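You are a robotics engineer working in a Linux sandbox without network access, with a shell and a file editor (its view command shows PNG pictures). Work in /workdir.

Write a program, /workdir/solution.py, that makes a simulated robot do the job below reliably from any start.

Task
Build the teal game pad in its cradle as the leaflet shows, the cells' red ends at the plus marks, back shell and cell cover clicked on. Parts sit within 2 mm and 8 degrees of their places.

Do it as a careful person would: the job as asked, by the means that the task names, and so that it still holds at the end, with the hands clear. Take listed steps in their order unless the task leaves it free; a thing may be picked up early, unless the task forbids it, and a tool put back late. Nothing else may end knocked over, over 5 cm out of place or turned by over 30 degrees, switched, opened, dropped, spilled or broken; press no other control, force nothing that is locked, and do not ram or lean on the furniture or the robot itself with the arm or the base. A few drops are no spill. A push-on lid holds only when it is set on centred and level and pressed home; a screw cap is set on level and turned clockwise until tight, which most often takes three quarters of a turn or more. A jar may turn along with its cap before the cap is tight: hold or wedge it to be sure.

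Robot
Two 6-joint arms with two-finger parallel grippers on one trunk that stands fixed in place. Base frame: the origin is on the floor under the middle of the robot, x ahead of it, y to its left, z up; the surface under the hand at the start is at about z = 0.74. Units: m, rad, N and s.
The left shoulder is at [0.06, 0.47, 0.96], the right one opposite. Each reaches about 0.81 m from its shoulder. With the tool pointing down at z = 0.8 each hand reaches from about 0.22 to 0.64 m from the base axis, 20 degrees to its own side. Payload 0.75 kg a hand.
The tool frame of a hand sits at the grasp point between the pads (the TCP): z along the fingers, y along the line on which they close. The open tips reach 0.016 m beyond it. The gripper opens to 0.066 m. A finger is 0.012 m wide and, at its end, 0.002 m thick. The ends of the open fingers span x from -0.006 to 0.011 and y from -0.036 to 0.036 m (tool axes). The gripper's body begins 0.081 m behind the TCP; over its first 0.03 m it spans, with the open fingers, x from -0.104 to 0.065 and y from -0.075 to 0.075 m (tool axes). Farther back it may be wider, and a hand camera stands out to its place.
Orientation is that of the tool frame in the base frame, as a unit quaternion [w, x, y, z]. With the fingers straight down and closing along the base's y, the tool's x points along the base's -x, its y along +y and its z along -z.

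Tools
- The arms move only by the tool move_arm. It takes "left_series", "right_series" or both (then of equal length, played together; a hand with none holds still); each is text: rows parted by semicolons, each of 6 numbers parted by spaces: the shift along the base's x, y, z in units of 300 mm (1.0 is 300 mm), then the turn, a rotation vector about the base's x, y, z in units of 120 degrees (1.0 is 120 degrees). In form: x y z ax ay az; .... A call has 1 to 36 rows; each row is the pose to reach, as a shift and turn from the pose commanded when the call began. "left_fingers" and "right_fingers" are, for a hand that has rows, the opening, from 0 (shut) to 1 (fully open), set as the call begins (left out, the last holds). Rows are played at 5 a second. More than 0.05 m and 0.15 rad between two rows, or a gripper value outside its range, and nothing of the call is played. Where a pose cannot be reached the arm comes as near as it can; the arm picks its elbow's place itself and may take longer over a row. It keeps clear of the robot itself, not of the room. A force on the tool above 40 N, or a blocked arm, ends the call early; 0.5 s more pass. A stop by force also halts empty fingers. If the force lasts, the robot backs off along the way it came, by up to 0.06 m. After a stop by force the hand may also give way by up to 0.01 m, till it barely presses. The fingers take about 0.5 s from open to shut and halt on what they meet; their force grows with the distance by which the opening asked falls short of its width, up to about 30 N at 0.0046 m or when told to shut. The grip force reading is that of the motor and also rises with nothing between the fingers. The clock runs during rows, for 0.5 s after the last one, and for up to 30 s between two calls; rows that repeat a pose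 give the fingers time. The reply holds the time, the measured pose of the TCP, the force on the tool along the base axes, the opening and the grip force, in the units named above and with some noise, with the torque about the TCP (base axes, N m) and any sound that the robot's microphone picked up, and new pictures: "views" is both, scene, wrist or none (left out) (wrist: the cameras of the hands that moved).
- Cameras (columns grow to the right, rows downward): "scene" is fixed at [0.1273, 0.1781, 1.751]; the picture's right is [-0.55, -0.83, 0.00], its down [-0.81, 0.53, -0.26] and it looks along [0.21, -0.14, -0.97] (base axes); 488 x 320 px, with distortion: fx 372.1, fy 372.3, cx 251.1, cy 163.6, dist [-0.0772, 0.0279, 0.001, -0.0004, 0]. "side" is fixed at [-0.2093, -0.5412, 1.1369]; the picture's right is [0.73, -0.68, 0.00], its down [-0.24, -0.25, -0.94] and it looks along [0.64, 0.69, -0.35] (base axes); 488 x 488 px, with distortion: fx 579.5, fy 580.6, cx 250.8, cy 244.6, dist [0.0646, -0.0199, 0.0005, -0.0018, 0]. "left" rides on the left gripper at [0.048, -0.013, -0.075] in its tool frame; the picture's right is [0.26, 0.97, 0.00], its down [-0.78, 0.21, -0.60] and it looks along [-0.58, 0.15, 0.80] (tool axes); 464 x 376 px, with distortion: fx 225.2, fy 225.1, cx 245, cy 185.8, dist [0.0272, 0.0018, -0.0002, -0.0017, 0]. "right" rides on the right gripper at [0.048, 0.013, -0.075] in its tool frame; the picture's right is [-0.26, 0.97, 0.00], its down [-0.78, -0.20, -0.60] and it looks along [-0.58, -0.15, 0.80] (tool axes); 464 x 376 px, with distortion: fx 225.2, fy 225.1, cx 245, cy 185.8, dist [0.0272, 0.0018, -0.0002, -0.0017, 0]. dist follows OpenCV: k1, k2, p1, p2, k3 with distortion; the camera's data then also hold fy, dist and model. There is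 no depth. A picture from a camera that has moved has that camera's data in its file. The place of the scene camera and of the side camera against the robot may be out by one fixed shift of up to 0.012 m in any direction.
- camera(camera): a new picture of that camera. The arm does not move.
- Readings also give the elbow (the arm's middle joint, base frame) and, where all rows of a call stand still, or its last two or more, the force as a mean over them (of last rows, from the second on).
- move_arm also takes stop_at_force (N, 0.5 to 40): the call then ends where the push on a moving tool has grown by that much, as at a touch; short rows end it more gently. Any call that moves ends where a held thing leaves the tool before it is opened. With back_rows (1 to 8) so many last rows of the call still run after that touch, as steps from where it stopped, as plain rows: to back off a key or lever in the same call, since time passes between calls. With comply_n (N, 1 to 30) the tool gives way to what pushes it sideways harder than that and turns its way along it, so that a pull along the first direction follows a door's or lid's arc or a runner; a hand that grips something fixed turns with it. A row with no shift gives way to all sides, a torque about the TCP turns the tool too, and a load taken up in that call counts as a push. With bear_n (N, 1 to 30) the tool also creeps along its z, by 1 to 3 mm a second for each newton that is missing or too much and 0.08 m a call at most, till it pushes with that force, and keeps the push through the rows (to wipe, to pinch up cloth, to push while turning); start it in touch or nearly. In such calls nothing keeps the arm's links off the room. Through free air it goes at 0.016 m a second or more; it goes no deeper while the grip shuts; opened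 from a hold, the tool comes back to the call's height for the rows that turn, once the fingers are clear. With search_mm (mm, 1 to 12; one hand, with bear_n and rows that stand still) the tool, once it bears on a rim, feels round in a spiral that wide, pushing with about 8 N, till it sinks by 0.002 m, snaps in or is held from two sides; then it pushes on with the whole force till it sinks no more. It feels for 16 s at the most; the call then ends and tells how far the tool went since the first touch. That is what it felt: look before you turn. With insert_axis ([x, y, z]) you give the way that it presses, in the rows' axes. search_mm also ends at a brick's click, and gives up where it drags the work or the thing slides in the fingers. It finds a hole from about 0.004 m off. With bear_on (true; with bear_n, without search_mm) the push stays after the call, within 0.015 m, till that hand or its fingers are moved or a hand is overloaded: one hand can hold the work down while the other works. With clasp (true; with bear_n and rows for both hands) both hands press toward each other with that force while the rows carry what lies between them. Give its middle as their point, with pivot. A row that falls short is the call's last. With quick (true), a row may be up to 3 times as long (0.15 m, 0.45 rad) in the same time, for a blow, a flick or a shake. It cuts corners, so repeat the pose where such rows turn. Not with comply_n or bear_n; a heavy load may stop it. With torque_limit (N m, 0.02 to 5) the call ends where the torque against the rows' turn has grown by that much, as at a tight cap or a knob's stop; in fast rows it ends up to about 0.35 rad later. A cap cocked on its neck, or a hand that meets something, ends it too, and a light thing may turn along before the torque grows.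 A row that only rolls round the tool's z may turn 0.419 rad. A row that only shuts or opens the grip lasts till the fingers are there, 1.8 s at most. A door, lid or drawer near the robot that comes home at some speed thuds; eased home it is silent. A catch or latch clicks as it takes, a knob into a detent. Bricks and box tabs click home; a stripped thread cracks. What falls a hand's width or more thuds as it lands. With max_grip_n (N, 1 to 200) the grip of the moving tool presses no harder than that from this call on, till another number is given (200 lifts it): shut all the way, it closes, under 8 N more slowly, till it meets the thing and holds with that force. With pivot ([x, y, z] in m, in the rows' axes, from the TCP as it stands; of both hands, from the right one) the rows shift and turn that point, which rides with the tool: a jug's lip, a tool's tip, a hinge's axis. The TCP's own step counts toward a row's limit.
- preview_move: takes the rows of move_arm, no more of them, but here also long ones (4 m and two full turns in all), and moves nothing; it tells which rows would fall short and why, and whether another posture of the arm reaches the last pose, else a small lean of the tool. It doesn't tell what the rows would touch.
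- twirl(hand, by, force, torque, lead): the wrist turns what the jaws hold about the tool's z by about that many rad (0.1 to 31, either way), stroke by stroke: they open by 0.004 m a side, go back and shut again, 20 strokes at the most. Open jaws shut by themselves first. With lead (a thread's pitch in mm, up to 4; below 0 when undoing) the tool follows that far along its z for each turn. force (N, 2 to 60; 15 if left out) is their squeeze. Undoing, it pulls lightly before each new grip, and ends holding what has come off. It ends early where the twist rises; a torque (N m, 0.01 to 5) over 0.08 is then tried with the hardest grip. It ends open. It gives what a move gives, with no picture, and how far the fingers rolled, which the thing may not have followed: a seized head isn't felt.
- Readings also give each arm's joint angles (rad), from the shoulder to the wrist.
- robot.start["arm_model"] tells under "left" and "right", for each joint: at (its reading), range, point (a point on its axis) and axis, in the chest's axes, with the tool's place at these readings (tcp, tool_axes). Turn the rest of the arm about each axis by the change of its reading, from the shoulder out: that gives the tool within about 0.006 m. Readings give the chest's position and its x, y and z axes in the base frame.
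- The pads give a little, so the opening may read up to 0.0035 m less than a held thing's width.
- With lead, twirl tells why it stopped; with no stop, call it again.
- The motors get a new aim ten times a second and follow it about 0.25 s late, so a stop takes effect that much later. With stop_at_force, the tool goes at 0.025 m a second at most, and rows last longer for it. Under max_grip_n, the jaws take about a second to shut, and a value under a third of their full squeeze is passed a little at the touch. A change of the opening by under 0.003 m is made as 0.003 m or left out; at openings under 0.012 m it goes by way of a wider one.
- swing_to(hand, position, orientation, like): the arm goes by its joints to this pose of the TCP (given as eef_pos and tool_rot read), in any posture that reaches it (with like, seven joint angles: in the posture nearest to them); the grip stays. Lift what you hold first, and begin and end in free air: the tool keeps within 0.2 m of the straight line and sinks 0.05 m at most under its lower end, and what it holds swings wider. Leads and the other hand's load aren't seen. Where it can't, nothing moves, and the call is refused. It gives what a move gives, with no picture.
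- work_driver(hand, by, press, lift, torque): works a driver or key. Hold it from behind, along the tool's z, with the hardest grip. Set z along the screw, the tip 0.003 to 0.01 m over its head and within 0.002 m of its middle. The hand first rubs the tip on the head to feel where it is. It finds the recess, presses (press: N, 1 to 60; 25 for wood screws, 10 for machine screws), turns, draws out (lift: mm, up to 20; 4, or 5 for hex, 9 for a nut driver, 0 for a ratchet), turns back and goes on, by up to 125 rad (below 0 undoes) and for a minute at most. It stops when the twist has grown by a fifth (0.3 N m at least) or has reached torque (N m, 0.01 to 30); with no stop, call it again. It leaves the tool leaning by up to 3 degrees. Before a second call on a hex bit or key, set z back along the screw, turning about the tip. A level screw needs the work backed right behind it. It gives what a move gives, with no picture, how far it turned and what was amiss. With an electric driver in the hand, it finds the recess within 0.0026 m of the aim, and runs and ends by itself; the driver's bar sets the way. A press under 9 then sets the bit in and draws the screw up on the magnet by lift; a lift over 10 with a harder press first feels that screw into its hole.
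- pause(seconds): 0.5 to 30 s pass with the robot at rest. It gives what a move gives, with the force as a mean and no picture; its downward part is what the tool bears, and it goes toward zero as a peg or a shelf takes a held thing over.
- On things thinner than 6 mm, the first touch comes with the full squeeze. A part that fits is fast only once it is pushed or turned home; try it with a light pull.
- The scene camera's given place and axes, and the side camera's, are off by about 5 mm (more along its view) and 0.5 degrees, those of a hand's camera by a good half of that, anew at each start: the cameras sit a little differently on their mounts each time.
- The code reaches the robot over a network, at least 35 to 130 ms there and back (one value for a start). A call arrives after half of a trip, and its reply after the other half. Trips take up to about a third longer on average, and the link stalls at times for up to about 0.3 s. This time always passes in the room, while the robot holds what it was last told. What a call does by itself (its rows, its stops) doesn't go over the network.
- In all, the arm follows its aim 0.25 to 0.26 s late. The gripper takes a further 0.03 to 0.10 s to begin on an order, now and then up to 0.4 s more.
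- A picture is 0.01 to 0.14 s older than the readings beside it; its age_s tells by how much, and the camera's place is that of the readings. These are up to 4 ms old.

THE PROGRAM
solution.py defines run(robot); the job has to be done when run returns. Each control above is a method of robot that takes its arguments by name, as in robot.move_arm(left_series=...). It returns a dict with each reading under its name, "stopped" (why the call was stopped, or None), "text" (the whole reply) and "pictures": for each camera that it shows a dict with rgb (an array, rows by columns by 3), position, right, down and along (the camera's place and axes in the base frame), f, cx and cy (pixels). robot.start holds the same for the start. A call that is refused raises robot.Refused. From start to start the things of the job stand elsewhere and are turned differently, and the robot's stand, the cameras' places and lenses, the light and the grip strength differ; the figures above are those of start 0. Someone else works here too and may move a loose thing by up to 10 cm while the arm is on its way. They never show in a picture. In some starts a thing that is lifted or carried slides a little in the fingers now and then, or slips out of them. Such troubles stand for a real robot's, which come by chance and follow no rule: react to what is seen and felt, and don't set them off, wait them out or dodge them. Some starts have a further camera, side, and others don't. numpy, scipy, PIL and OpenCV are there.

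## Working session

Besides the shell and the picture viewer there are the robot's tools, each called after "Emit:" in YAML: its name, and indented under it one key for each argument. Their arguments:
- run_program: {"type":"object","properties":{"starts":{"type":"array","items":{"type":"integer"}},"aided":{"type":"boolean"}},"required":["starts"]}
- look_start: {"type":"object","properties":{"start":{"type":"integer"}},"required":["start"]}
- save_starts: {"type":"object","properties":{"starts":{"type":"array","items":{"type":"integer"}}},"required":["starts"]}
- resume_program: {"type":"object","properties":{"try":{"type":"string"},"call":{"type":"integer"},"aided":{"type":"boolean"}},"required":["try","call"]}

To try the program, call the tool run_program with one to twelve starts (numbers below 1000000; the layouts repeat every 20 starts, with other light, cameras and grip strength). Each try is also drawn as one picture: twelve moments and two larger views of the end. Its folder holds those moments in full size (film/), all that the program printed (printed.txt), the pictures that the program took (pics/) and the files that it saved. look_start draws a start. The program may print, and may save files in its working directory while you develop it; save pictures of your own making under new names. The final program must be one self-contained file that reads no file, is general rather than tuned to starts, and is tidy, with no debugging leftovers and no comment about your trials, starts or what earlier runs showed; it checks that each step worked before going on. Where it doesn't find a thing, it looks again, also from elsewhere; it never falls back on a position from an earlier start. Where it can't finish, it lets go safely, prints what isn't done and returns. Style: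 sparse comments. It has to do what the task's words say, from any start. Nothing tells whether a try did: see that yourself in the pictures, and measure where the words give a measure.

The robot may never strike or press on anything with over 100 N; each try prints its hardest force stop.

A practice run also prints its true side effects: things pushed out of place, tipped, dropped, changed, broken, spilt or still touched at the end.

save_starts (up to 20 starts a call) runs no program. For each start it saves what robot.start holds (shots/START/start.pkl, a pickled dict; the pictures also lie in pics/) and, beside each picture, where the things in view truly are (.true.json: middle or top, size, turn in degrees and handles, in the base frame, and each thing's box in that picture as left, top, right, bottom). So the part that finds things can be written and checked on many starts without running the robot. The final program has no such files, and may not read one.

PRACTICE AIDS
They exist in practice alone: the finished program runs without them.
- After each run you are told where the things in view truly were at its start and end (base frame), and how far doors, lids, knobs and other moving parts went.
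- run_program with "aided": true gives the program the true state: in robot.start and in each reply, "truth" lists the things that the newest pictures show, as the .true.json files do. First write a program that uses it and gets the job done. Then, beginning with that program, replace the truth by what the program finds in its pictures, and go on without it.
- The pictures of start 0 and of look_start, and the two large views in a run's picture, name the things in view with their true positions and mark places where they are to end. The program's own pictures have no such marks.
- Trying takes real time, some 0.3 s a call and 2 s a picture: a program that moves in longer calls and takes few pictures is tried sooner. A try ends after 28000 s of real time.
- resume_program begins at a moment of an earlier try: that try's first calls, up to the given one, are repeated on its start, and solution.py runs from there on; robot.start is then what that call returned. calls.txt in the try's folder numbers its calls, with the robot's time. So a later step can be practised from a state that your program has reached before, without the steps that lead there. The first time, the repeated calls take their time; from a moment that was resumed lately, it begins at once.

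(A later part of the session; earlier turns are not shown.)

```bash
cd /workdir && wc -l src/*.py && ls runs | tail -20
```

```text
   226 src/a_geometry.py
   259 src/b_arm.py
   208 src/c_vision.py
    93 src/d_fingers.py
   206 src/e_parts.py
    46 src/f_calibration.py
   224 src/g_planning.py
   324 src/h_search.py
   726 src/i_job.py
  2312 total
040_start91
040_start92
040_start95
040_start96
041_start701
041_start702
041_start703
041_start705
041_start707
041_start709
042_start600
042_start601
042_start602
042_start97
042_start98
042_start99
043_start710
043_start713
043_start717
043_start718
```

```bash
cd /workdir && cat src/i_job.py
```

```text
# ---------------------------------------------------------------- the job

SHELL_FLOOR = TABLE + 14.6
EMPTY = 0.8
OVERVIEW = ((270, 330, -15), (420, 330, -10), (540, 330, 5), (520, 130, 10), (420, 90, -10), (270, 90, -15))
SHELL_VIEWS = ((50, 10, 0, 210), (165, 10, 15, 180), (100, 0, -20, 160), (-20, -15, -15, 160), (-85, 0, 20, 170), (-160, 20, 0, 160))
CHECK_VIEWS = ((180, 27), (0, 38), (90, 36), (-90, 36))
SURVEY = ((150, 270), (0, 270), (-150, 270), (-150, 130), (-150, 0), (150, 130), (150, 0),
          (170, -140), (170, -280), (110, -390), (0, -270), (-20, -400), (-150, -400), (-150, -270), (-150, -140), (0, -140))


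def slanted(azimuth, slant):
    return spin(Z * np.radians(azimuth)) @ spin(-Y * np.radians(slant)) @ -Z


def landmark(find):
    kind, T = find.thing.kind, settled(find.thing)
    return T, looseness(kind, T, 30, 0.5, 0.2, 10), [seen for seen in find.sightings if seen.support > 0.45]


def repose(views):
    for view in views:
        view.pose = view.arm.tool_at(view.q) @ view.arm.mount


class Insertion:
    """Steers a load into its seat by eye; where it lands on a rim, it is wiggled under a light push.

    Shifts are given outward from the arm's shoulder and across that."""

    def __init__(self, job, arm, step, seat):
        self.job, self.arm, self.step, self.seat, self.thing = job, arm, step, seat, arm.load
        outward = unit((carry(job.front.pose, seat[:3, 3]) - arm.shoulder) * (1, 1, 0))
        self.axes, self.at = np.c_[outward, np.cross(Z, outward), Z], None
        self.bias = (-0.9 if step.kind is BACK else -0.3, 0)

    def tool(self, height, shift=None, turn=(0, 0, 0)):
        shift = self.bias if shift is None else shift
        return nudged(self.job.front.pose @ self.seat, np.r_[self.axes @ (*shift, height), turn]) @ inverse(self.arm.hold)

    def hover(self, height):
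        return self.tool(self.step.stroke + height)

    def look(self, radius=0.0):
        """How far the load is off its seat."""
        if not self.job.watch_load(self.arm, widely=radius > 0) and radius:
            raise Setback(f'the {self.thing.kind.name} slid in the fingers')
        self.job.watch_base(self.arm, self.step.base, radius)
        error = difference(self.thing.pose, self.job.front.pose @ self.seat)
        trace('  ' + __import__('sys')._getframe(1).f_code.co_name.upper(), self.thing.kind.name, np.r_[error[:3] @ self.axes, error[3:] * 57], self.arm.force @ self.axes)  # dev
        self.at = error[:3] @ self.axes
        return self.at

    def wiggle(self, height, count):
        kind, slack, phase = self.thing.kind, self.step.slack, np.arange(1, 33) / 32
        swell = np.sin(np.pi * phase) ** 0.6
        sways = np.c_[(-1) ** count * (1 + 0.5 * count) * np.sin(2 * np.pi * phase), (4 + count) * swell * np.sin(10 * np.pi * phase)]
        twist = 0.07 * count if kind is CROSS else min(0.05, 0.7 / kind.shape.radius) * (kind.turns != ROUND)
        turns = np.outer(twist * swell * np.sin(7 * np.pi * phase), Z)
        tools = [self.tool(max(height - drop, slack - 2), *sway) for drop, *sway in zip(1.8 + 1.7 * phase, sways, turns)]
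        tools += [self.tool(max(height - drop, slack - 3), (0, 0)) for drop in (3.8, 4.4)]
        self.arm.follow(list(self.arm.joints_for(np.array(tools))), free=False, look=True)
        return self.look()

    def lower(self, height):
        self.arm.go(self.tool(height), 1, rest=2, free=False, look=True)
        return self.look()

    def descend(self, entered, deepest):
        """Lowers the load to the deepest height, or till it stalls below the height at which it has entered."""
        step = self.step
        height, stalls = step.stroke + 1.5, 0
        for _ in range(8):
            aim = height - 4 if height > step.slack + 4.5 else step.slack - 1
            before, height = height, (self.wiggle(height, stalls) if stalls else self.lower(aim))[2]
            stalls = 0 if height < (before - 1.2 if stalls else aim + 1.4) else stalls + 1
            if height < (entered if stalls else deepest) or stalls > (0 if step.fit == 'snap' else 2) or self.aside > 3.8:
                break

    @property
    def aside(self):
        return np.hypot(*self.at[:2])

    def sink(self):
        """Tells whether the load went in."""
        step = self.step
        self.descend(0.45 * step.stroke, step.slack + 1.2)
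        for _ in range(3 * (step.kind is BACK)):
            if self.aside > 1.3 or self.at[2] > step.stroke + 1:
                self.lower(max(self.at[2] - 3, 0.5))
        return self.aside < 3 and self.at[2] < (step.stroke + 3 if step.fit == 'snap' else 0.6 * step.stroke)

    def run(self):
        arm, hides_base = self.arm, self.thing.kind is BACK
        if hides_base:
            arm.travel(shifted(self.hover(27), -50 * X), look=True)
            self.look(5)
        arm.travel(self.hover(22), look=True)
        self.look(0 if hides_base else 5)
        for attempt in range(5):
            if attempt:
                arm.relax()
                arm.go(lifted(arm.tool, 8), 2, free=False)
                arm.go(self.hover(14), 3, look=True)
                self.look(3)
            for height in (9, 5, 1.5):
                arm.go(self.hover(height), 4 if height > 5 else 1.5, look=True)
                self.look()
            if self.sink():
                return
        raise Setback(f'the {self.thing.kind.name} does not go in')


class Driving(Insertion):
    """A tight part would slide in the fingers if it were pushed onto the rim, so the push stays light till it begins to sink.

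    From then on it is never lifted, as the shell would come along."""

    def shove(self, newtons):
        self.arm.go(self.tool(max(self.at[2] - 4, -1)), 1, free=False)
        self.arm.push(newtons, look=True)
        return self.look()

    def enters(self):
        landed, deep = self.at[2], self.step.stroke - 2.6
        for stalls in range(3):
            if stalls:
                self.wiggle(self.at[2], stalls)
            if (self.aside < 1.8 or self.at[2] < deep) and self.shove(15)[2] < max(landed - 1, deep + 0.4 * stalls):
                return True
        return False

    def sink(self):
        self.descend(self.step.stroke - 0.9, self.step.stroke - 0.9)
        if self.at[2] > self.step.stroke - 0.3 or not self.enters():
            return False
        if self.shove(23)[2] > 0.2:
            self.shove(31)
        return True


class Hooking(Insertion):
    """A shoulder key dips its low corner into the notch, is drawn against the wall, then along it, then down.

    Shifts are given toward the key's low side and away from the shell."""

    def __init__(self, job, arm, step, seat):
        super().__init__(job, arm, step, seat)
        self.axes = job.front.pose[:3, :3] * (arm.sign, 1, 1)

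    def hover(self, height):
        inward = 0.25 * min(height, 12) + 0.3
        return self.tool(self.step.stroke + height, (inward - 3.2, 1.5 - inward), np.radians(-1.2 * self.arm.sign) * Z)

    def slide(self, *target, sway=0.0):
        phase = np.linspace(0, 1, 25 if sway else 3 + int(np.linalg.norm(target - self.at)))[1:]
        tools = []
        for (*shift, height), wave in zip(self.at + np.outer(phase, target - self.at), sway * np.sin(6 * np.pi * phase)):
            turn = np.radians((1.2 + 0.5 * wave) * Z + np.clip(6.5 - height, 0, 3) * self.axes[:, 1])
            tools.append(self.tool(height, np.add(shift, wave), -self.arm.sign * turn))
        self.arm.follow(self.arm.creep(tools), rest=2, free=False, look=True)
        return self.look()

    def sink(self):
        any(self.slide(-3.2, 1.5, height)[2] < 10.2 for height in (9.1, 7.9, 6.7))
        if self.at[2] > 11.8 or self.slide(-2.2, -2.3, 8.3)[1] < -1.9:
            return False
        if self.at[2] > 8.4 and not any(self.slide(-2.5, -1.3, height)[2] < 8.4 for height in (6.9, 5.5, 4.1)):
            return False
        if not any(self.slide(along, -1.4, 6.3)[0] > -1.2 for along in (1.5, 3)):
            return False
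        sway = 0
        for _ in range(5):
            along, out, height = self.at
            if height < 3.1 or sway > 3 or max(abs(along), abs(out)) > 2.2:
                break
            sway += 1.5 * (self.slide(along + 0.4, out - 0.5, max(height - 5, 1 - sway / 2), sway=sway)[2] > height - 1.5)
        return self.at[2] < 4.8 and abs(self.at[1]) < 2.2


class Job:
    def __init__(self, robot):
        self.robot = robot
        self.arms = [Arm(robot, side) for side in ('left', 'right')]
        self.busy = self.front = self.surveyed = self.mat = self.bare = self.grasp = self.width = None
        self.things, self.last_seen, self.leads, self.flaws = [], {}, [], []

    # ------------------------------------------------------------ looking

    def use(self, arm):
        if self.busy not in (None, arm):
            self.busy.travel(self.busy.home)
        self.busy = arm

    def view_from(self, arm, T):
        self.use(arm)
        arm.travel(T, look=True, opening=FULL_GAP)
        return arm.picture

    def view_of(self, target, distance=160, ray=slanted(0, 12)):
        options = [(*viewpoint(arm, target, distance, ray), arm) for arm in self.arms]
        _, T, arm = min(options, key=lambda option: option[0] + 0.7 * (option[2] is not self.busy))
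        return self.view_from(arm, T)

    def survey(self):
        """Calibrates the arms and cameras on the front shell and on the parts that it finds."""
        for arm in self.arms:
            arm.swing(arm.joints_for(arm.home))
        views = []
        for arm in self.arms[::-1]:
            own = [self.view_from(arm, aimed((x, -arm.sign * y, 925), 0, lean)) for x, y, lean in OVERVIEW]
            arm.mount = measure_mount(own, arm.nominal_mount)
            for view in own:
                mask_fingers(view, arm.mount, view.gap)
            views += own
        repose(views)
        self.set_mat(views)
        shell = self.find_shell(views)
        for x, y in SURVEY:
            views.append(self.view_of(np.r_[self.mat + (x, y), TABLE], 190))
        balance(views, self.mat)
        self.things = [self.front, Thing(CRADLE, self.front.pose, local=np.eye(4))]
        marks = find_parts(views, self.mat, self.things, [[SQUARE, CELL, CROSS, MOTOR, KEYS['pink'], KEYS['purple']]])
        self.surveyed = levelled(calibrate(self.arms, [shell] + [landmark(find) for find in marks if find.score > 0.45])[0])
        self.move_shell(self.surveyed)
        trace('calib2', self.front.pose[:3, 3], heading(self.front.pose), [a.errors * 1000 for a in self.arms])  # dev
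        repose(views)
        self.set_mat(views)
        groups = [[BACK], [BOARD, SQUARE, COVER], [NARROW, CELL, CROSS], [SHOULDER, MOTOR, MENU, *KEYS.values()]]
        for find in find_parts(views, self.mat, self.things, groups):
            find.thing.sure = find.score > 0.46
            self.things.append(find.thing)
        dump(what='survey', mat=self.mat, front=self.front.pose, things=[(t.kind.name, t.pose) for t in self.things], arms=[(a.mount, a.errors) for a in self.arms])  # dev

    def set_mat(self, views):
        balance(views, self.arms[0].mat)
        self.mat, self.bare = find_mat(views)
        for arm in self.arms:
            arm.mat = self.mat

    def find_shell(self, views):
        """Looks at the front shell from all round with both hands and returns it as a landmark."""
        area = np.linalg.norm(BENCH - self.mat, axis=2) < 65
        spots = likely_spots(views, FRONT, [lifted(np.eye(4), SHELL_FLOOR - TABLE)], TABLE, area, 1)
        if not spots:
            raise Setback('the front shell is not on the mat')
        T = expected = turned(Z, -90, spots[0][0][:3, 3])
        trace('mat', self.mat, 'shell', T[:3, 3])  # dev
        prior, seen = doubt(30, 0.5, 0.1, 5), []
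        for arm in self.arms:
            outward = np.degrees(np.arctan2(*(T[:3, 3] - arm.shoulder)[1::-1]))
            for roll, lean, side, distance in SHELL_VIEWS * 2:
                count = sum(s.picture.arm is arm for s in seen)
                if count == len(SHELL_VIEWS):
                    break
                ray = spin(Z * np.radians(outward)) @ spin(X * np.radians(side)) @ slanted(0, lean + 15)
                view = self.view_from(arm, viewpoint(arm, T[:3, 3], distance, ray, outward + roll)[1])
                views.append(view)
                guesses = [lifted(T, rise) @ turned(Z, yaw) for yaw in ((-9, -6, -3, 0, 3, 6, 9) if count < 3 else (0,))
                           for rise in ((-10, 0, 10) if count < 1 else (0,))]
                start = max((sweep(view, FRONT.shape, U, 40 if count < 2 else 12) for U in guesses), key=lambda item: item[0])[1]
                sighting = fit(view, FRONT.shape, start, doubt(30, 30, 10, 10), (6, 4, 3, 2, 1.5, 1, 0.8, 0.8))
                trace('shell', arm.side, sighting.support, sighting.count)  # dev
                if sighting.support > 0.45 and sighting.count > 150:
                    seen.append(sighting)
                    T, = calibrate(self.arms, [(expected, prior, seen)])
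            if count < 3:
                raise Setback('the front shell cannot be made out')
        repose(views)
        self.front = Thing(FRONT, T, local=np.eye(4))
        trace('calib', T[:3, 3], heading(T), [a.errors * 1000 for a in self.arms])  # dev
        return expected, prior, seen

    def move_shell(self, T):
        for thing in self.things:
            if thing.local is not None:
                thing.pose = T @ thing.local

    def in_shell(self, point):
        return (abs(carry(inverse(self.front.pose), point)[:2]) < (95, 45)).all()

    def sight(self, picture, thing, prior, radius=0.0, mean=None):
        others = screens(self.things, thing)
        start = sweep(picture, thing.kind.shape, thing.pose, radius, others)[1] if radius else thing.pose
        seen = fit(picture, thing.kind.shape, start, prior, (3, 2, 1.5, 1, 0.8, 0.8), others, thing.pose if mean is None else mean)
        shown(seen, thing)  # dev
        return seen

    def watch_base(self, arm, kind, radius=0.0):
        """Finds the shell anew; the cradle and the surveyed place keep the fit from settling on wrong edges."""
        base = next(thing for thing in self.things if thing.kind is kind and thing.local is not None)
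        picture, others, usual = arm.picture, screens(self.things, base), self.surveyed @ base.local
        whole, prior = CRADLED if kind is FRONT else kind.shape, doubt(3, 2, 0.3, 1) if radius else doubt(0.7, 0.5, 0.2, 0.3)

        def fitted(shape, start, *spreads):
            return fit(picture, shape, start, prior, spreads, others, levelled(start))

        def apart(seen, T):
            return np.linalg.norm(difference(seen.pose, T)[:3])

        def worth(seen):
            return seen.support - 0.025 * max(apart(seen, usual) - 1, 0)

        seen = fitted(kind.shape, base.pose, 3, 2, 1.5, 1, 0.8, 0.8)
        if radius or worth(seen) < 0.66:
            starts = base.pose, usual, sweep(picture, whole, usual, radius + 4, others)[1]
< truncated lines 309-456 >
...      if (abs(miss[:3]) < np.array([1.2 + kind.shape.radius / 40, 2, 1.1]) * (1 + attempt / 4)).all():
                break
            trace('   miss', miss)  # dev
        with contextlib.suppress(Setback):
            arm.stay(6, opening=0)
        trace('   gap', arm.gap, plan.width, arm.reply[arm.side + '_grasp_force'], 'miss', miss * [1, 1, 1, 57, 57, 57])  # dev
        width = plan.width if plan.seats else min(kind.grasps[1], key=lambda width: abs(width - 1.3 - arm.gap))
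        if arm.astray or not arm.holds(width) or abs(miss[2]) > 3:
            self.forget(thing)
            self.let_go(arm, max(arm.gap + 6, opening))
            raise Setback(f'the grip on the {kind.name} failed')
        arm.load, arm.hold = thing, nudged(inverse(plan.grasp), miss * (1, 0, 1, 0, 1, 0))
        self.grasp, self.width, self.leads = plan.grasp, width, []
        if kind not in (BOARD, SQUARE, NARROW):
            self.bare[footprint(thing, 12)] = 1
        arm.go(lifted(arm.tool, 20), 6, look=True)
        self.watch_load(arm, 1)
        return True

    def let_go(self, arm, opening):
        arm.relax()
        arm.stay(4, opening=opening)
        if arm.gap < arm.opening - 1:
            trace('   blocked', arm.gap, arm.opening)  # dev
            arm.stay(3, opening=min(arm.opening - 3, arm.gap - 1))
        arm.load = None
        arm.go(lifted(arm.tool, 30), 5, free=False, look=True)

    def put_down(self, arm, goal):
        thing = arm.load
        arm.travel(lifted(goal @ inverse(arm.hold), 15), look=True)
        self.watch_load(arm)
        arm.go(lifted(goal @ inverse(arm.hold), 5), 2.5)
        arm.go(lifted(goal @ inverse(arm.hold), -1), 1.5, rest=2, free=False)
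        thing.pose = shifted(goal, (arm.tool @ arm.hold - goal)[:3, 3] * (1, 1, 0))
        self.let_go(arm, self.room(thing, arm.tool, max(self.width, arm.gap)))

    def set_aside(self, arm):
        kind, spots = arm.load.kind, self.free_spots(arm.load)
        rests = np.vstack([rest @ kind.symmetries[:1 if rest[2, 2] > 0.99 else None] for rest in kind.rests])
        goals = np.vstack([turned(Z, yaw, (*spot, TABLE)) @ rests for spot in spots for yaw in range(0, 360, 15)])
        tools = goals @ inverse(arm.hold)
        cost = np.minimum(strain(arm, tools) + strain(arm, lifted(tools, 65)), 99) + 10 * tools[:, 2, 2]
        cost += np.tile([kind.tumble(rest) / 12 for rest in rests], len(goals) // len(rests))
        cost += 200 * (carry_all(tools, HAND_CORNERS)[..., 2].min(1) < TABLE - 2)
        for share in np.array_split(np.arange(len(goals)), len(spots)):
            cost[share] += Relief([thing for thing in self.things if thing is not arm.load], goals[share[0], :3, 3]).clash(kind.shape, goals[share])
        self.put_down(arm, goals[cost.argmin()])

    def press(self, thing, newtons, whim):
        """Presses straight down on the middle of a part with the fingertips."""
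        kind, anyhow = thing.kind, range(0, 360, 15)
        top = np.r_[thing.middle[:2], carry(thing.pose, kind.shape.corners)[:, 2].max() + 2.5]
        yaws, opening = {BACK: ((90, 270), FULL_GAP), CELL: ((0, 180), 4), COVER: (anyhow, 28), SQUARE: (anyhow, 16),
                         NARROW: ((90, 270), 16), SHOULDER: ((90, 270), 4)}.get(kind, (anyhow, 3))
        tools = np.array([aimed(top, heading(self.front.pose) + yaw, lean) @ turned(X, side) @ pose(-TIP)
                          for yaw in yaws for lean in range(-40, 41, 4) for side in ((-20, -10, 0, 10, 20) if opening < 5 else (0,))])
        costs = np.array([strain(arm, lifted(tools, -20)) + strain(arm, lifted(tools, 40)) + 30 * tools[:, 2, 2]
                          + (arm is not self.busy) for arm in self.arms])
        which, k = np.unravel_index((costs + whim * CHANCE.random(costs.shape)).argmin(), costs.shape)
        arm, local = self.arms[which], inverse(self.front.pose) @ tools[k]
        dip = top[2] - carry(tools[k], on_fingers(finger_section(TIP[2]), opening))[..., 2].min()
        self.use(arm)
        arm.travel(lifted(tools[k], dip + 25), look=True, opening=opening)
        self.watch_base(arm, {CELL: BOARD, BACK: BACK, COVER: BACK}.get(kind, FRONT), 4)
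        for height in (10, 4, -1.5):
            arm.go(lifted(self.front.pose @ local, height + dip * (kind is not CELL)), 1.5 + height / 4 * (height > 0), free=height > 0)
        trace(' PRESS', kind.name, arm.side, angle(tools[k][:3, 2], -Z), dip)  # dev
        with contextlib.suppress(Setback):
            arm.push(newtons)
        arm.travel(lifted(tools[k], dip + 30), look=True)

    def locate(self, view, base):
        """The view with its camera's pose in the shell's frame, as the base in the picture tells it."""
        self.watch_base(view.arm, base, 4)
        return view, inverse(self.front.pose) @ view.pose

    def misfit(self, thing, step, cameras):
        """Measures a part in the views; tells how far it is off its pose, in units of what may pass.

        A small key that sits low is upside down."""
        kind, others = thing.kind, screens(self.things, thing)
        for view, camera in cameras.items():
            view.pose = self.front.pose @ camera
        balance(list(cameras), self.mat)
        views = list(cameras) if len(cameras) <= 5 else ranked(list(cameras), thing.middle, kind.shape.radius, others)[:5]
        find = max((examine(views, kind, lifted(thing.pose, rise * step.stroke), others, 3, 5) for rise in (0, 0.5, 1)), key=lambda find: find.score)
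        if kind in SMALL_KEYS:
            upside_down = examine(views, kind, lifted(end_for_end(thing), -1.5), others, 3, 5)
            low = (thing.middle - find.thing.middle)[2] > (0.9 if kind is MENU else 0.45)
            if low or upside_down.score * upside_down.evidence > 1.33 * find.score * find.evidence:
                find = upside_down
        error = both(self.front.pose[:3, :3]).T @ difference(*(T @ pose(kind.shape.middle) for T in (find.thing.pose, thing.pose)))
        trace(' CHECK', kind.name, find.score, error * [1, 1, 1, 57, 57, 57], [round(float(s.support), 2) for s in find.sightings])  # dev
        dump(what='check', kind=kind.name, error=error, score=find.score, cameras=list(cameras.values()))  # dev
        if step.fit == 'tight' and error[2] < 0:
            error[2] /= 2
        return find, error / step.margins

    def inspect(self, thing, step, seat):
        """Looks at a part in its seat from several sides and returns its misfit."""
        thing.pose, thing.local, thing.sure = self.front.pose @ seat, seat, False
        cameras = dict([self.locate(self.busy.picture, step.base)])
        for pair in (CHECK_VIEWS[:2], CHECK_VIEWS[2:]):
            cameras.update(self.locate(self.view_of(thing.middle, 125, slanted(*look)), step.base) for look in pair)
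            find, error = self.misfit(thing, step, cameras)
            if find.score > 0.5 and (np.delete(abs(error), [2] * (step.fit == 'snap')) < 0.75).all():
                break
        if find.score < thing.least:
            self.forget(thing)
            raise Setback(f'the {thing.kind.name} is not in its seat')
        thing.pose, thing.local, thing.sure = find.thing.pose, inverse(self.front.pose) @ find.thing.pose, True
        return error

    def review(self, kinds):
        """Makes sure that the seated parts of these kinds are still in place, before another one hides them."""
        trace('REVIEW')  # dev
        cameras = dict(self.locate(self.view_of(carry(self.front.pose, (x, 5, 0)), 135, slanted(*look)), FRONT)
                       for x in (-45, 45) for look in CHECK_VIEWS)
        for thing in [thing for thing in self.things if thing.step and thing.kind in kinds]:
            find, error = self.misfit(thing, thing.step, cameras)
            if find.score < thing.least or (abs(error) > 1.15).any():
                step, thing.step = thing.step, None
                self.view_of(thing.middle, 125)
                self.secure(thing, step, thing.local, self.snaps)

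    def secure(self, thing, step, seat, snaps):
        """Checks the part in its seat, and presses it home where it lies true but high, or has not clicked."""
        presses, leeway, proud, askew = {'loose': (1, 0.3, -1, 1.4), 'tight': (3, 0.3, 0, 2.2), 'snap': (3, 0, 2.5, 1.4)}[step.fit]
        for attempt in range(presses + 1):
            if step.fit == 'snap' and self.snaps > snaps:
                break
            error = self.inspect(thing, step, seat)
            if (abs(error) < 1 + leeway * attempt).all() and (step.fit != 'snap' or attempt == presses):
                break
            entered = (error * step.margins)[2] < step.stroke + proud and abs(np.delete(error, 2)).max() < askew
            if entered and attempt < presses and thing.kind is not BOARD:
                self.press(thing, 11 if step.fit == 'loose' else 35, 3 * attempt)
            elif entered and step.fit == 'tight':
                self.flaws.append(f'{thing.kind.name} fully home')
            else:
                raise Setback(f'the {thing.kind.name} does not sit right')
        thing.step, thing.local, self.leads = step, seat, []
        self.move_shell(self.front.pose)

    @property
    def snaps(self):
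        return sum(arm.snaps for arm in self.arms)

    def place(self, plan, step):
        arm, thing, snaps = plan.arm, plan.thing, self.snaps
        goal = lifted(inverse(self.front.pose) @ plan.put @ inverse(plan.grasp), -step.slack)
        {SHOULDER: Hooking, MOTOR: Driving}.get(thing.kind, Insertion)(self, arm, step, goal).run()
        self.let_go(arm, plan.width + 4 if thing.kind is SQUARE else self.room(thing, arm.tool, plan.width))
        self.secure(thing, step, step.nearest_seat(goal), snaps)

    def plan(self, thing, step, detour, whim):
        goals, spots = np.array([step.goals(self.front.pose, arm) for arm in self.arms]), self.free_spots(thing)
        if thing.kind in FLAT and thing.kind.tumble(thing.pose) > 135:
            return plan_toppling(self.arms, self.things, thing, spots, whim)
        return plan_transfer(self.arms, self.things, thing, goals, spots, detour, whim)

    def relay(self, plan):
        fallen = plan.thing.kind.tumble(plan.pick @ inverse(plan.grasp)) > FALLEN
        self.put_down(plan.arm, plan.put @ inverse(plan.grasp))
        if fallen:
            self.forget(plan.thing)

    def clear_away(self, things):
        """Moves the first of these loose things that can be moved to a free spot."""
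        for thing in things:
            plan = self.plan(thing, next(step for step in STEPS if step.kind is thing.kind), -99, 0.5)
            told(plan)  # dev
            if np.isfinite(plan.cost) and not plan.seats:
                if self.pick(plan):
                    self.relay(plan)
                return

    def fetch(self, step, setbacks):
        """Looks for a part that is missing; it may lie in its seat, or under the board."""
        try:
            thing = self.seek(step.kind, setbacks)
        except Setback:
            self.leads = []
            self.clear_away([thing for thing in self.things if thing.kind is BOARD and not thing.step and thing.middle[2] > TABLE + 10])
            raise
        seat = step.nearest_seat(inverse(self.front.pose) @ thing.pose)
        if (abs(difference(self.front.pose @ seat, thing.pose)) < (3, 3, step.stroke + 3, 0.3, 0.3, 0.3)).all():
            thing.least = 0.3
            self.secure(thing, step, seat, self.snaps)

    def advance(self, step, setbacks):
        """Takes a part one leg nearer to its seat."""
        loose = [thing for thing in self.things if thing.kind is step.kind and not thing.step]
        if not loose or step.kind in self.last_seen:
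            return self.fetch(step, setbacks)
        loose = [thing for thing in loose if not covered(thing, self.things)] or loose
        loose = [thing for thing in loose if self.in_shell(thing.middle)] or loose
        if step.kind is CROSS and loose[0].sure and loose[0].pose[2, 2] > 0.9:
            self.read_turn(loose[0])
        plan = min((self.plan(thing, step, 3 + setbacks, 0.5 * setbacks) for thing in loose), key=lambda plan: plan.cost + 3 * (not plan.thing.sure))
        told(plan)  # dev
        if not plan.thing.sure:
            self.forget(plan.thing)
        elif not np.isfinite(plan.cost):
            self.clear_away(obstacles(self.arms, self.things, plan.thing))
            self.forget(plan.thing)
            raise Setback(f'the {step.kind.name} cannot be reached')
        elif self.pick(plan):
            self.place(plan, step) if plan.seats else self.relay(plan)

    def recover(self):
        """Leaves the working hand empty, with its load put down or noted as lost."""
        arm = self.busy
        arm.stay(6)
        if arm.gap > EMPTY and not arm.opening:
            self.set_aside(arm)
        else:
            arm.load.pose = arm.tool @ arm.hold
            self.forget(arm.load)
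            self.let_go(arm, self.width + 4)

    def open_steps(self):
        return [step for step in STEPS if not any(thing.step is step for thing in self.things)]

    def build(self):
        tries, setbacks, reviewed = dict.fromkeys(STEPS, 0), dict.fromkeys(STEPS, 0), set()
        while self.open_steps() and tries[step := self.open_steps()[0]] + setbacks[step] < 36:
            checkpoint(self)  # dev
            try:
                if self.busy.load:
                    self.recover()
                if step.hides and step not in reviewed:
                    self.review(step.hides)
                    reviewed.add(step)
                self.advance(step, setbacks[step])
            except (Setback, self.robot.Refused) as setback:
                print(f'{step.kind.name}: {setback}')
                trace('SETBACK', setback)  # dev
                setbacks[step] += 1
                if setbacks[step] > 8: break  # dev
            tries[step] += 1

    def finish(self):
        """Lets go and takes the hands clear."""
        for arm in sorted(self.arms, key=lambda arm: arm is not self.busy):
            for _ in range(3):
                with contextlib.suppress(Setback, self.robot.Refused):
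                    if arm.load:
                        self.recover()
                    arm.travel(arm.home)
                    break


def run(robot):
    robot = Recorder(robot)  # dev
    job = Job(robot)
    if restore(job): job.survey = lambda: 0  # dev
    skip_steps()  # dev
    for _ in range(3):
        try:
            job.survey()
        except (Setback, robot.Refused) as setback:
            print(f'survey: {setback}')
        else:
            job.build()
            break
    job.finish()
    left = [step.kind.name for step in job.open_steps()] + job.flaws
    print('Not done: ' + ', '.join(left) if left else 'The game pad is built.')
    print('real', round(time.time() - _T0), 'cpu', round(time.process_time()), 'sim', job.busy.reply['clock'], 'MB', __import__('resource').getrusage(0).ru_maxrss // 1024)  # dev
```

```bash
cd /workdir && sed -n 305,460p src/i_job.py
```

```text
        seen = fitted(kind.shape, base.pose, 3, 2, 1.5, 1, 0.8, 0.8)
        if radius or worth(seen) < 0.66:
            starts = base.pose, usual, sweep(picture, whole, usual, radius + 4, others)[1]
            rough = max((fitted(whole, start, 3, 2, 1.5, 1) for start in starts), key=worth)
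            fine = fitted(kind.shape, rough.pose, 1.5, 1, 0.8, 0.8)
            if apart(seen, fine.pose) > 2.5 or worth(fine) > worth(seen):
                seen = fine
        shown(seen, base)  # dev
        trace('   base', seen.support, seen.support, seen.count, difference(seen.pose, usual) * [1, 1, 1, 57, 57, 57])  # dev
        if worth(seen) > 0.33 and seen.count > 40:
            self.move_shell(seen.pose @ inverse(base.local))
        elif radius:
            self.move_shell(self.surveyed)

    def watch_load(self, arm, loose=0.5, widely=True):
        """Finds how the load sits between the fingers; tells whether that is still about as it was taken."""
        thing, axes, expected = arm.load, both(arm.tool[:3, :3]), arm.tool @ arm.hold
        if arm.gap < EMPTY:
            raise Setback(f'the {thing.kind.name} left the fingers')

        def sight(turn, slack, twist, radius):
            thing.pose = arm.tool @ turned(Y, turn, TIP) @ pose(-TIP) @ arm.hold
            prior = axes @ np.diag(np.r_[slack, 0.5, slack, np.radians([0.6, twist, 0.6])] ** -2.0) @ axes.T
            ray = np.r_[unit(thing.middle - arm.picture.pose[:3, 3]), 0, 0, 0]
            prior += looseness(thing.kind, thing.pose, 99, 99, 99, 99) + 40 * np.outer(ray, ray)
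            return self.sight(arm.picture, thing, prior, radius)

        def slide(hold, grasp):
            return np.linalg.norm(difference(inverse(hold) @ pose(TIP), grasp @ pose(TIP)).reshape(2, 3), axis=1)

        def worth(seen):
            return seen.evidence - slide(inverse(arm.tool) @ seen.pose, inverse(arm.hold)) @ (0.4, 9)

        seen = sight(0, loose, 1, 0)
        if seen.support < 0.45:
            tries = [(0, 3, 1.5, 4)] + widely * [(0, 4, 1.5, 13), *((turn, 4, 5, 13) for turn in (-12, 12, -25, 25))]
            wide = max(itertools.starmap(sight, tries), key=worth)
            if worth(wide) > 1.15 * seen.evidence + 6 and wide.support > seen.support + 0.04:
                seen = wide
        trace('   held', seen.support, seen.count, axes.T @ difference(seen.pose, expected) * [1, 1, 1, 57, 57, 57])  # dev
        thing.pose = seen.pose if seen.support > thing.kind.clarity else expected
        arm.hold = inverse(arm.tool) @ thing.pose
        return seen.support > 0.24 and arm.holds(self.width) and (slide(arm.hold, self.grasp) < (3.5, 0.15)).all()

    def read_turn(self, thing):
        """The cross key shows its turn only by the square post on its back."""
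        moment = 0
        for azimuth in (0, 120, 240):
            view = self.view_of(thing.middle, 125, slanted(azimuth, 13))
            seen = self.sight(view, thing, looseness(CROSS, thing.pose, 8, 0.5, 0.5, 1), 10)
            if seen.support > CROSS.clarity:
                thing.pose = seen.pose
                moment += squareness(view, seen.pose @ pose(16 * Z))
        trace('   turn', np.degrees(np.angle(moment)) / 4, abs(moment))  # dev
        thing.pose = thing.pose @ turned(Z, np.degrees(np.angle(moment)) / 4)
        if thing.pose[2, 3] < TABLE + 2.5:
            thing.pose = settled(thing)

    def forget(self, thing):
        self.things.remove(thing)
        self.last_seen[thing.kind] = thing.pose

    def scan(self, kind, start, setbacks):
        """Looks for a part close to the start, then round about, then over the whole bench; leads that came to nothing count less."""
        near, turn = np.r_[self.mat if start is None else start[:2], TABLE], CHANCE.uniform(0, 360)
        rounds = [(60, [(near, 150, slanted(turn + azimuth, 22)) for azimuth in (0, 120, 240)]),
                  (170, [(near + spin(Z * np.radians(turn + 60 * k)) @ X * 85, 170, slanted(turn, 12)) for k in range(6)]),
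                  (999, [(np.r_[self.mat + at + CHANCE.uniform(-30, 30, 2), TABLE], 180, slanted(turn, 12)) for at in SURVEY])]
        rivals, views = (MENU, KEYS['white']) if kind in (MENU, KEYS['white']) else (kind,), []
        for radius, looks in rounds[2 * (start is None):]:
            for target, *look in looks:
                views.append(self.view_of(np.maximum(target, (TRUNK + 30, -999, 0)), *look))
                if self.in_shell(target):
                    views[-1].pose = self.surveyed @ self.locate(views[-1], FRONT)[1]
            self.move_shell(self.surveyed)
            balance(views, self.mat)
            area = search_area(self.mat, [thing for thing in self.things if thing.local is None], 0.9)
            area *= np.linalg.norm(BENCH - near[:2], axis=2) < radius
            for lead in self.leads[-3:]:
                area[footprint(lead, 24)] *= 0.82
            finds = [find for rival in rivals for anyhow in (False, True) for find in search(views, rival, self.things, area, anyhow)]
            finds = [find for find in assign(finds, self.things, needed) if find.thing.kind is kind]
            trace('seek', kind.name, radius, *[f'{f.score:.2f}@{f.thing.middle.round(1)} up{f.thing.pose[2, 2]:.2f}' for f in finds[:3]])  # dev
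            if finds and finds[0].score > max({60: 0.43, 170: 0.46, 999: 0.3}[radius] - 0.02 * setbacks, 0.27):
                finds[0].thing.sure = radius < 999 or finds[0].score > 0.5
                return finds[0].thing
        raise Setback(f'no {kind.name} is to be seen')

    def seek(self, kind, setbacks):
        """Finds a missing part, with a second look if it lies far from where it was.

        A small key looks nearly the same upside down, so it is taken to point as it did before."""
        last = self.last_seen.pop(kind, None)
        start = None if last is None else carry(last, kind.shape.middle)
        thing = self.scan(kind, start, setbacks)
        if last is None or np.linalg.norm((thing.middle - start)[:2]) > 22:
            thing = self.scan(kind, thing.middle, setbacks)
        if last is not None and kind in SMALL_KEYS and thing.pose[:3, 2] @ last[:3, 2] < -0.7:
            thing.pose = end_for_end(thing)
        self.things.append(thing)
        self.leads.append(Thing(kind, thing.pose))
        return thing

    def free_spots(self, thing):
        """Spots of bare mat with room for the thing and the fingers, each nearest to a handy place."""
        taken = cv2.blur(self.bare, (5, 5)) < 0.35
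        taken |= (abs(BENCH - self.mat) > MAT / 2).any(2)
        for other in self.things:
            if other is not thing:
                taken |= footprint(other, 0)
        room = PITCH * cv2.distanceTransform((~taken).astype(np.uint8), cv2.DIST_L2, 5)
        spots = BENCH[room >= min(thing.kind.shape.radius + 18, 0.9 * room.max())]
        return [spots[np.linalg.norm(spots - handy, axis=1).argmin()] for handy in ((310, 0), (350, 150), (350, -150), (450, 260), (450, -260))]

    # ------------------------------------------------------------ handling

    def room(self, thing, tool, width):
        """The opening for which the fingers have room beside the thing."""
        return width + Relief([other for other in self.things if other is not thing], thing.middle).stroke(tool, width)

    def pick(self, plan):
        arm, thing, kind = plan.arm, plan.thing, plan.thing.kind
        self.use(arm)
        known = thing.pose = plan.pick @ inverse(plan.grasp)
        thing.local = None
        prior = looseness(kind, known, 8, *((2, 3) if kind is BOARD else (0.5, 0.5)), 8)
        top = carry(known, kind.shape.corners)[:, 2].max() - carry(plan.pick, TIP)[2]

        def look(radius):
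            seen = self.sight(arm.picture, thing, prior, radius, known)
            trace('   see', seen.support, seen.count, difference(seen.pose, thing.pose) * [1, 1, 1, 57, 57, 57])  # dev
            if seen.support > kind.clarity and seen.count > 25:
                thing.pose = seen.pose
            elif radius > 2:
                self.forget(thing)
                raise Setback(f'the {kind.name} is not where it was')
            return both(arm.tool[:3, :3]).T @ difference(thing.pose @ plan.grasp, arm.tool)

        opening = plan.width + 5 if kind is CROSS else self.room(thing, plan.pick, plan.width)
        arm.travel(lifted(plan.pick, top + 28), look=True, opening=opening + 3, max_grip_n=kind.squeeze)
        look(10)
        if (np.linalg.norm(difference(thing.pose, known).reshape(2, 3), axis=1) > (7, 0.17)).any():
            return False
        for attempt in range(4):
            if attempt:
                arm.go(lifted(arm.tool, top + 14), 3, look=True)
                look(2)
            for height in (top + 8, top + 2.5, 0):
                arm.go(lifted(thing.pose @ plan.grasp, height), 4 if height > top + 5 else 1.5, free=height > 0, look=True, opening=opening)
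                miss = look(2 * (height > top + 5))
            if (abs(miss[:3]) < np.array([1.2 + kind.shape.radius / 40, 2, 1.1]) * (1 + attempt / 4)).all():
                break
            trace('   miss', miss)  # dev
        with contextlib.suppress(Setback):
            arm.stay(6, opening=0)
```

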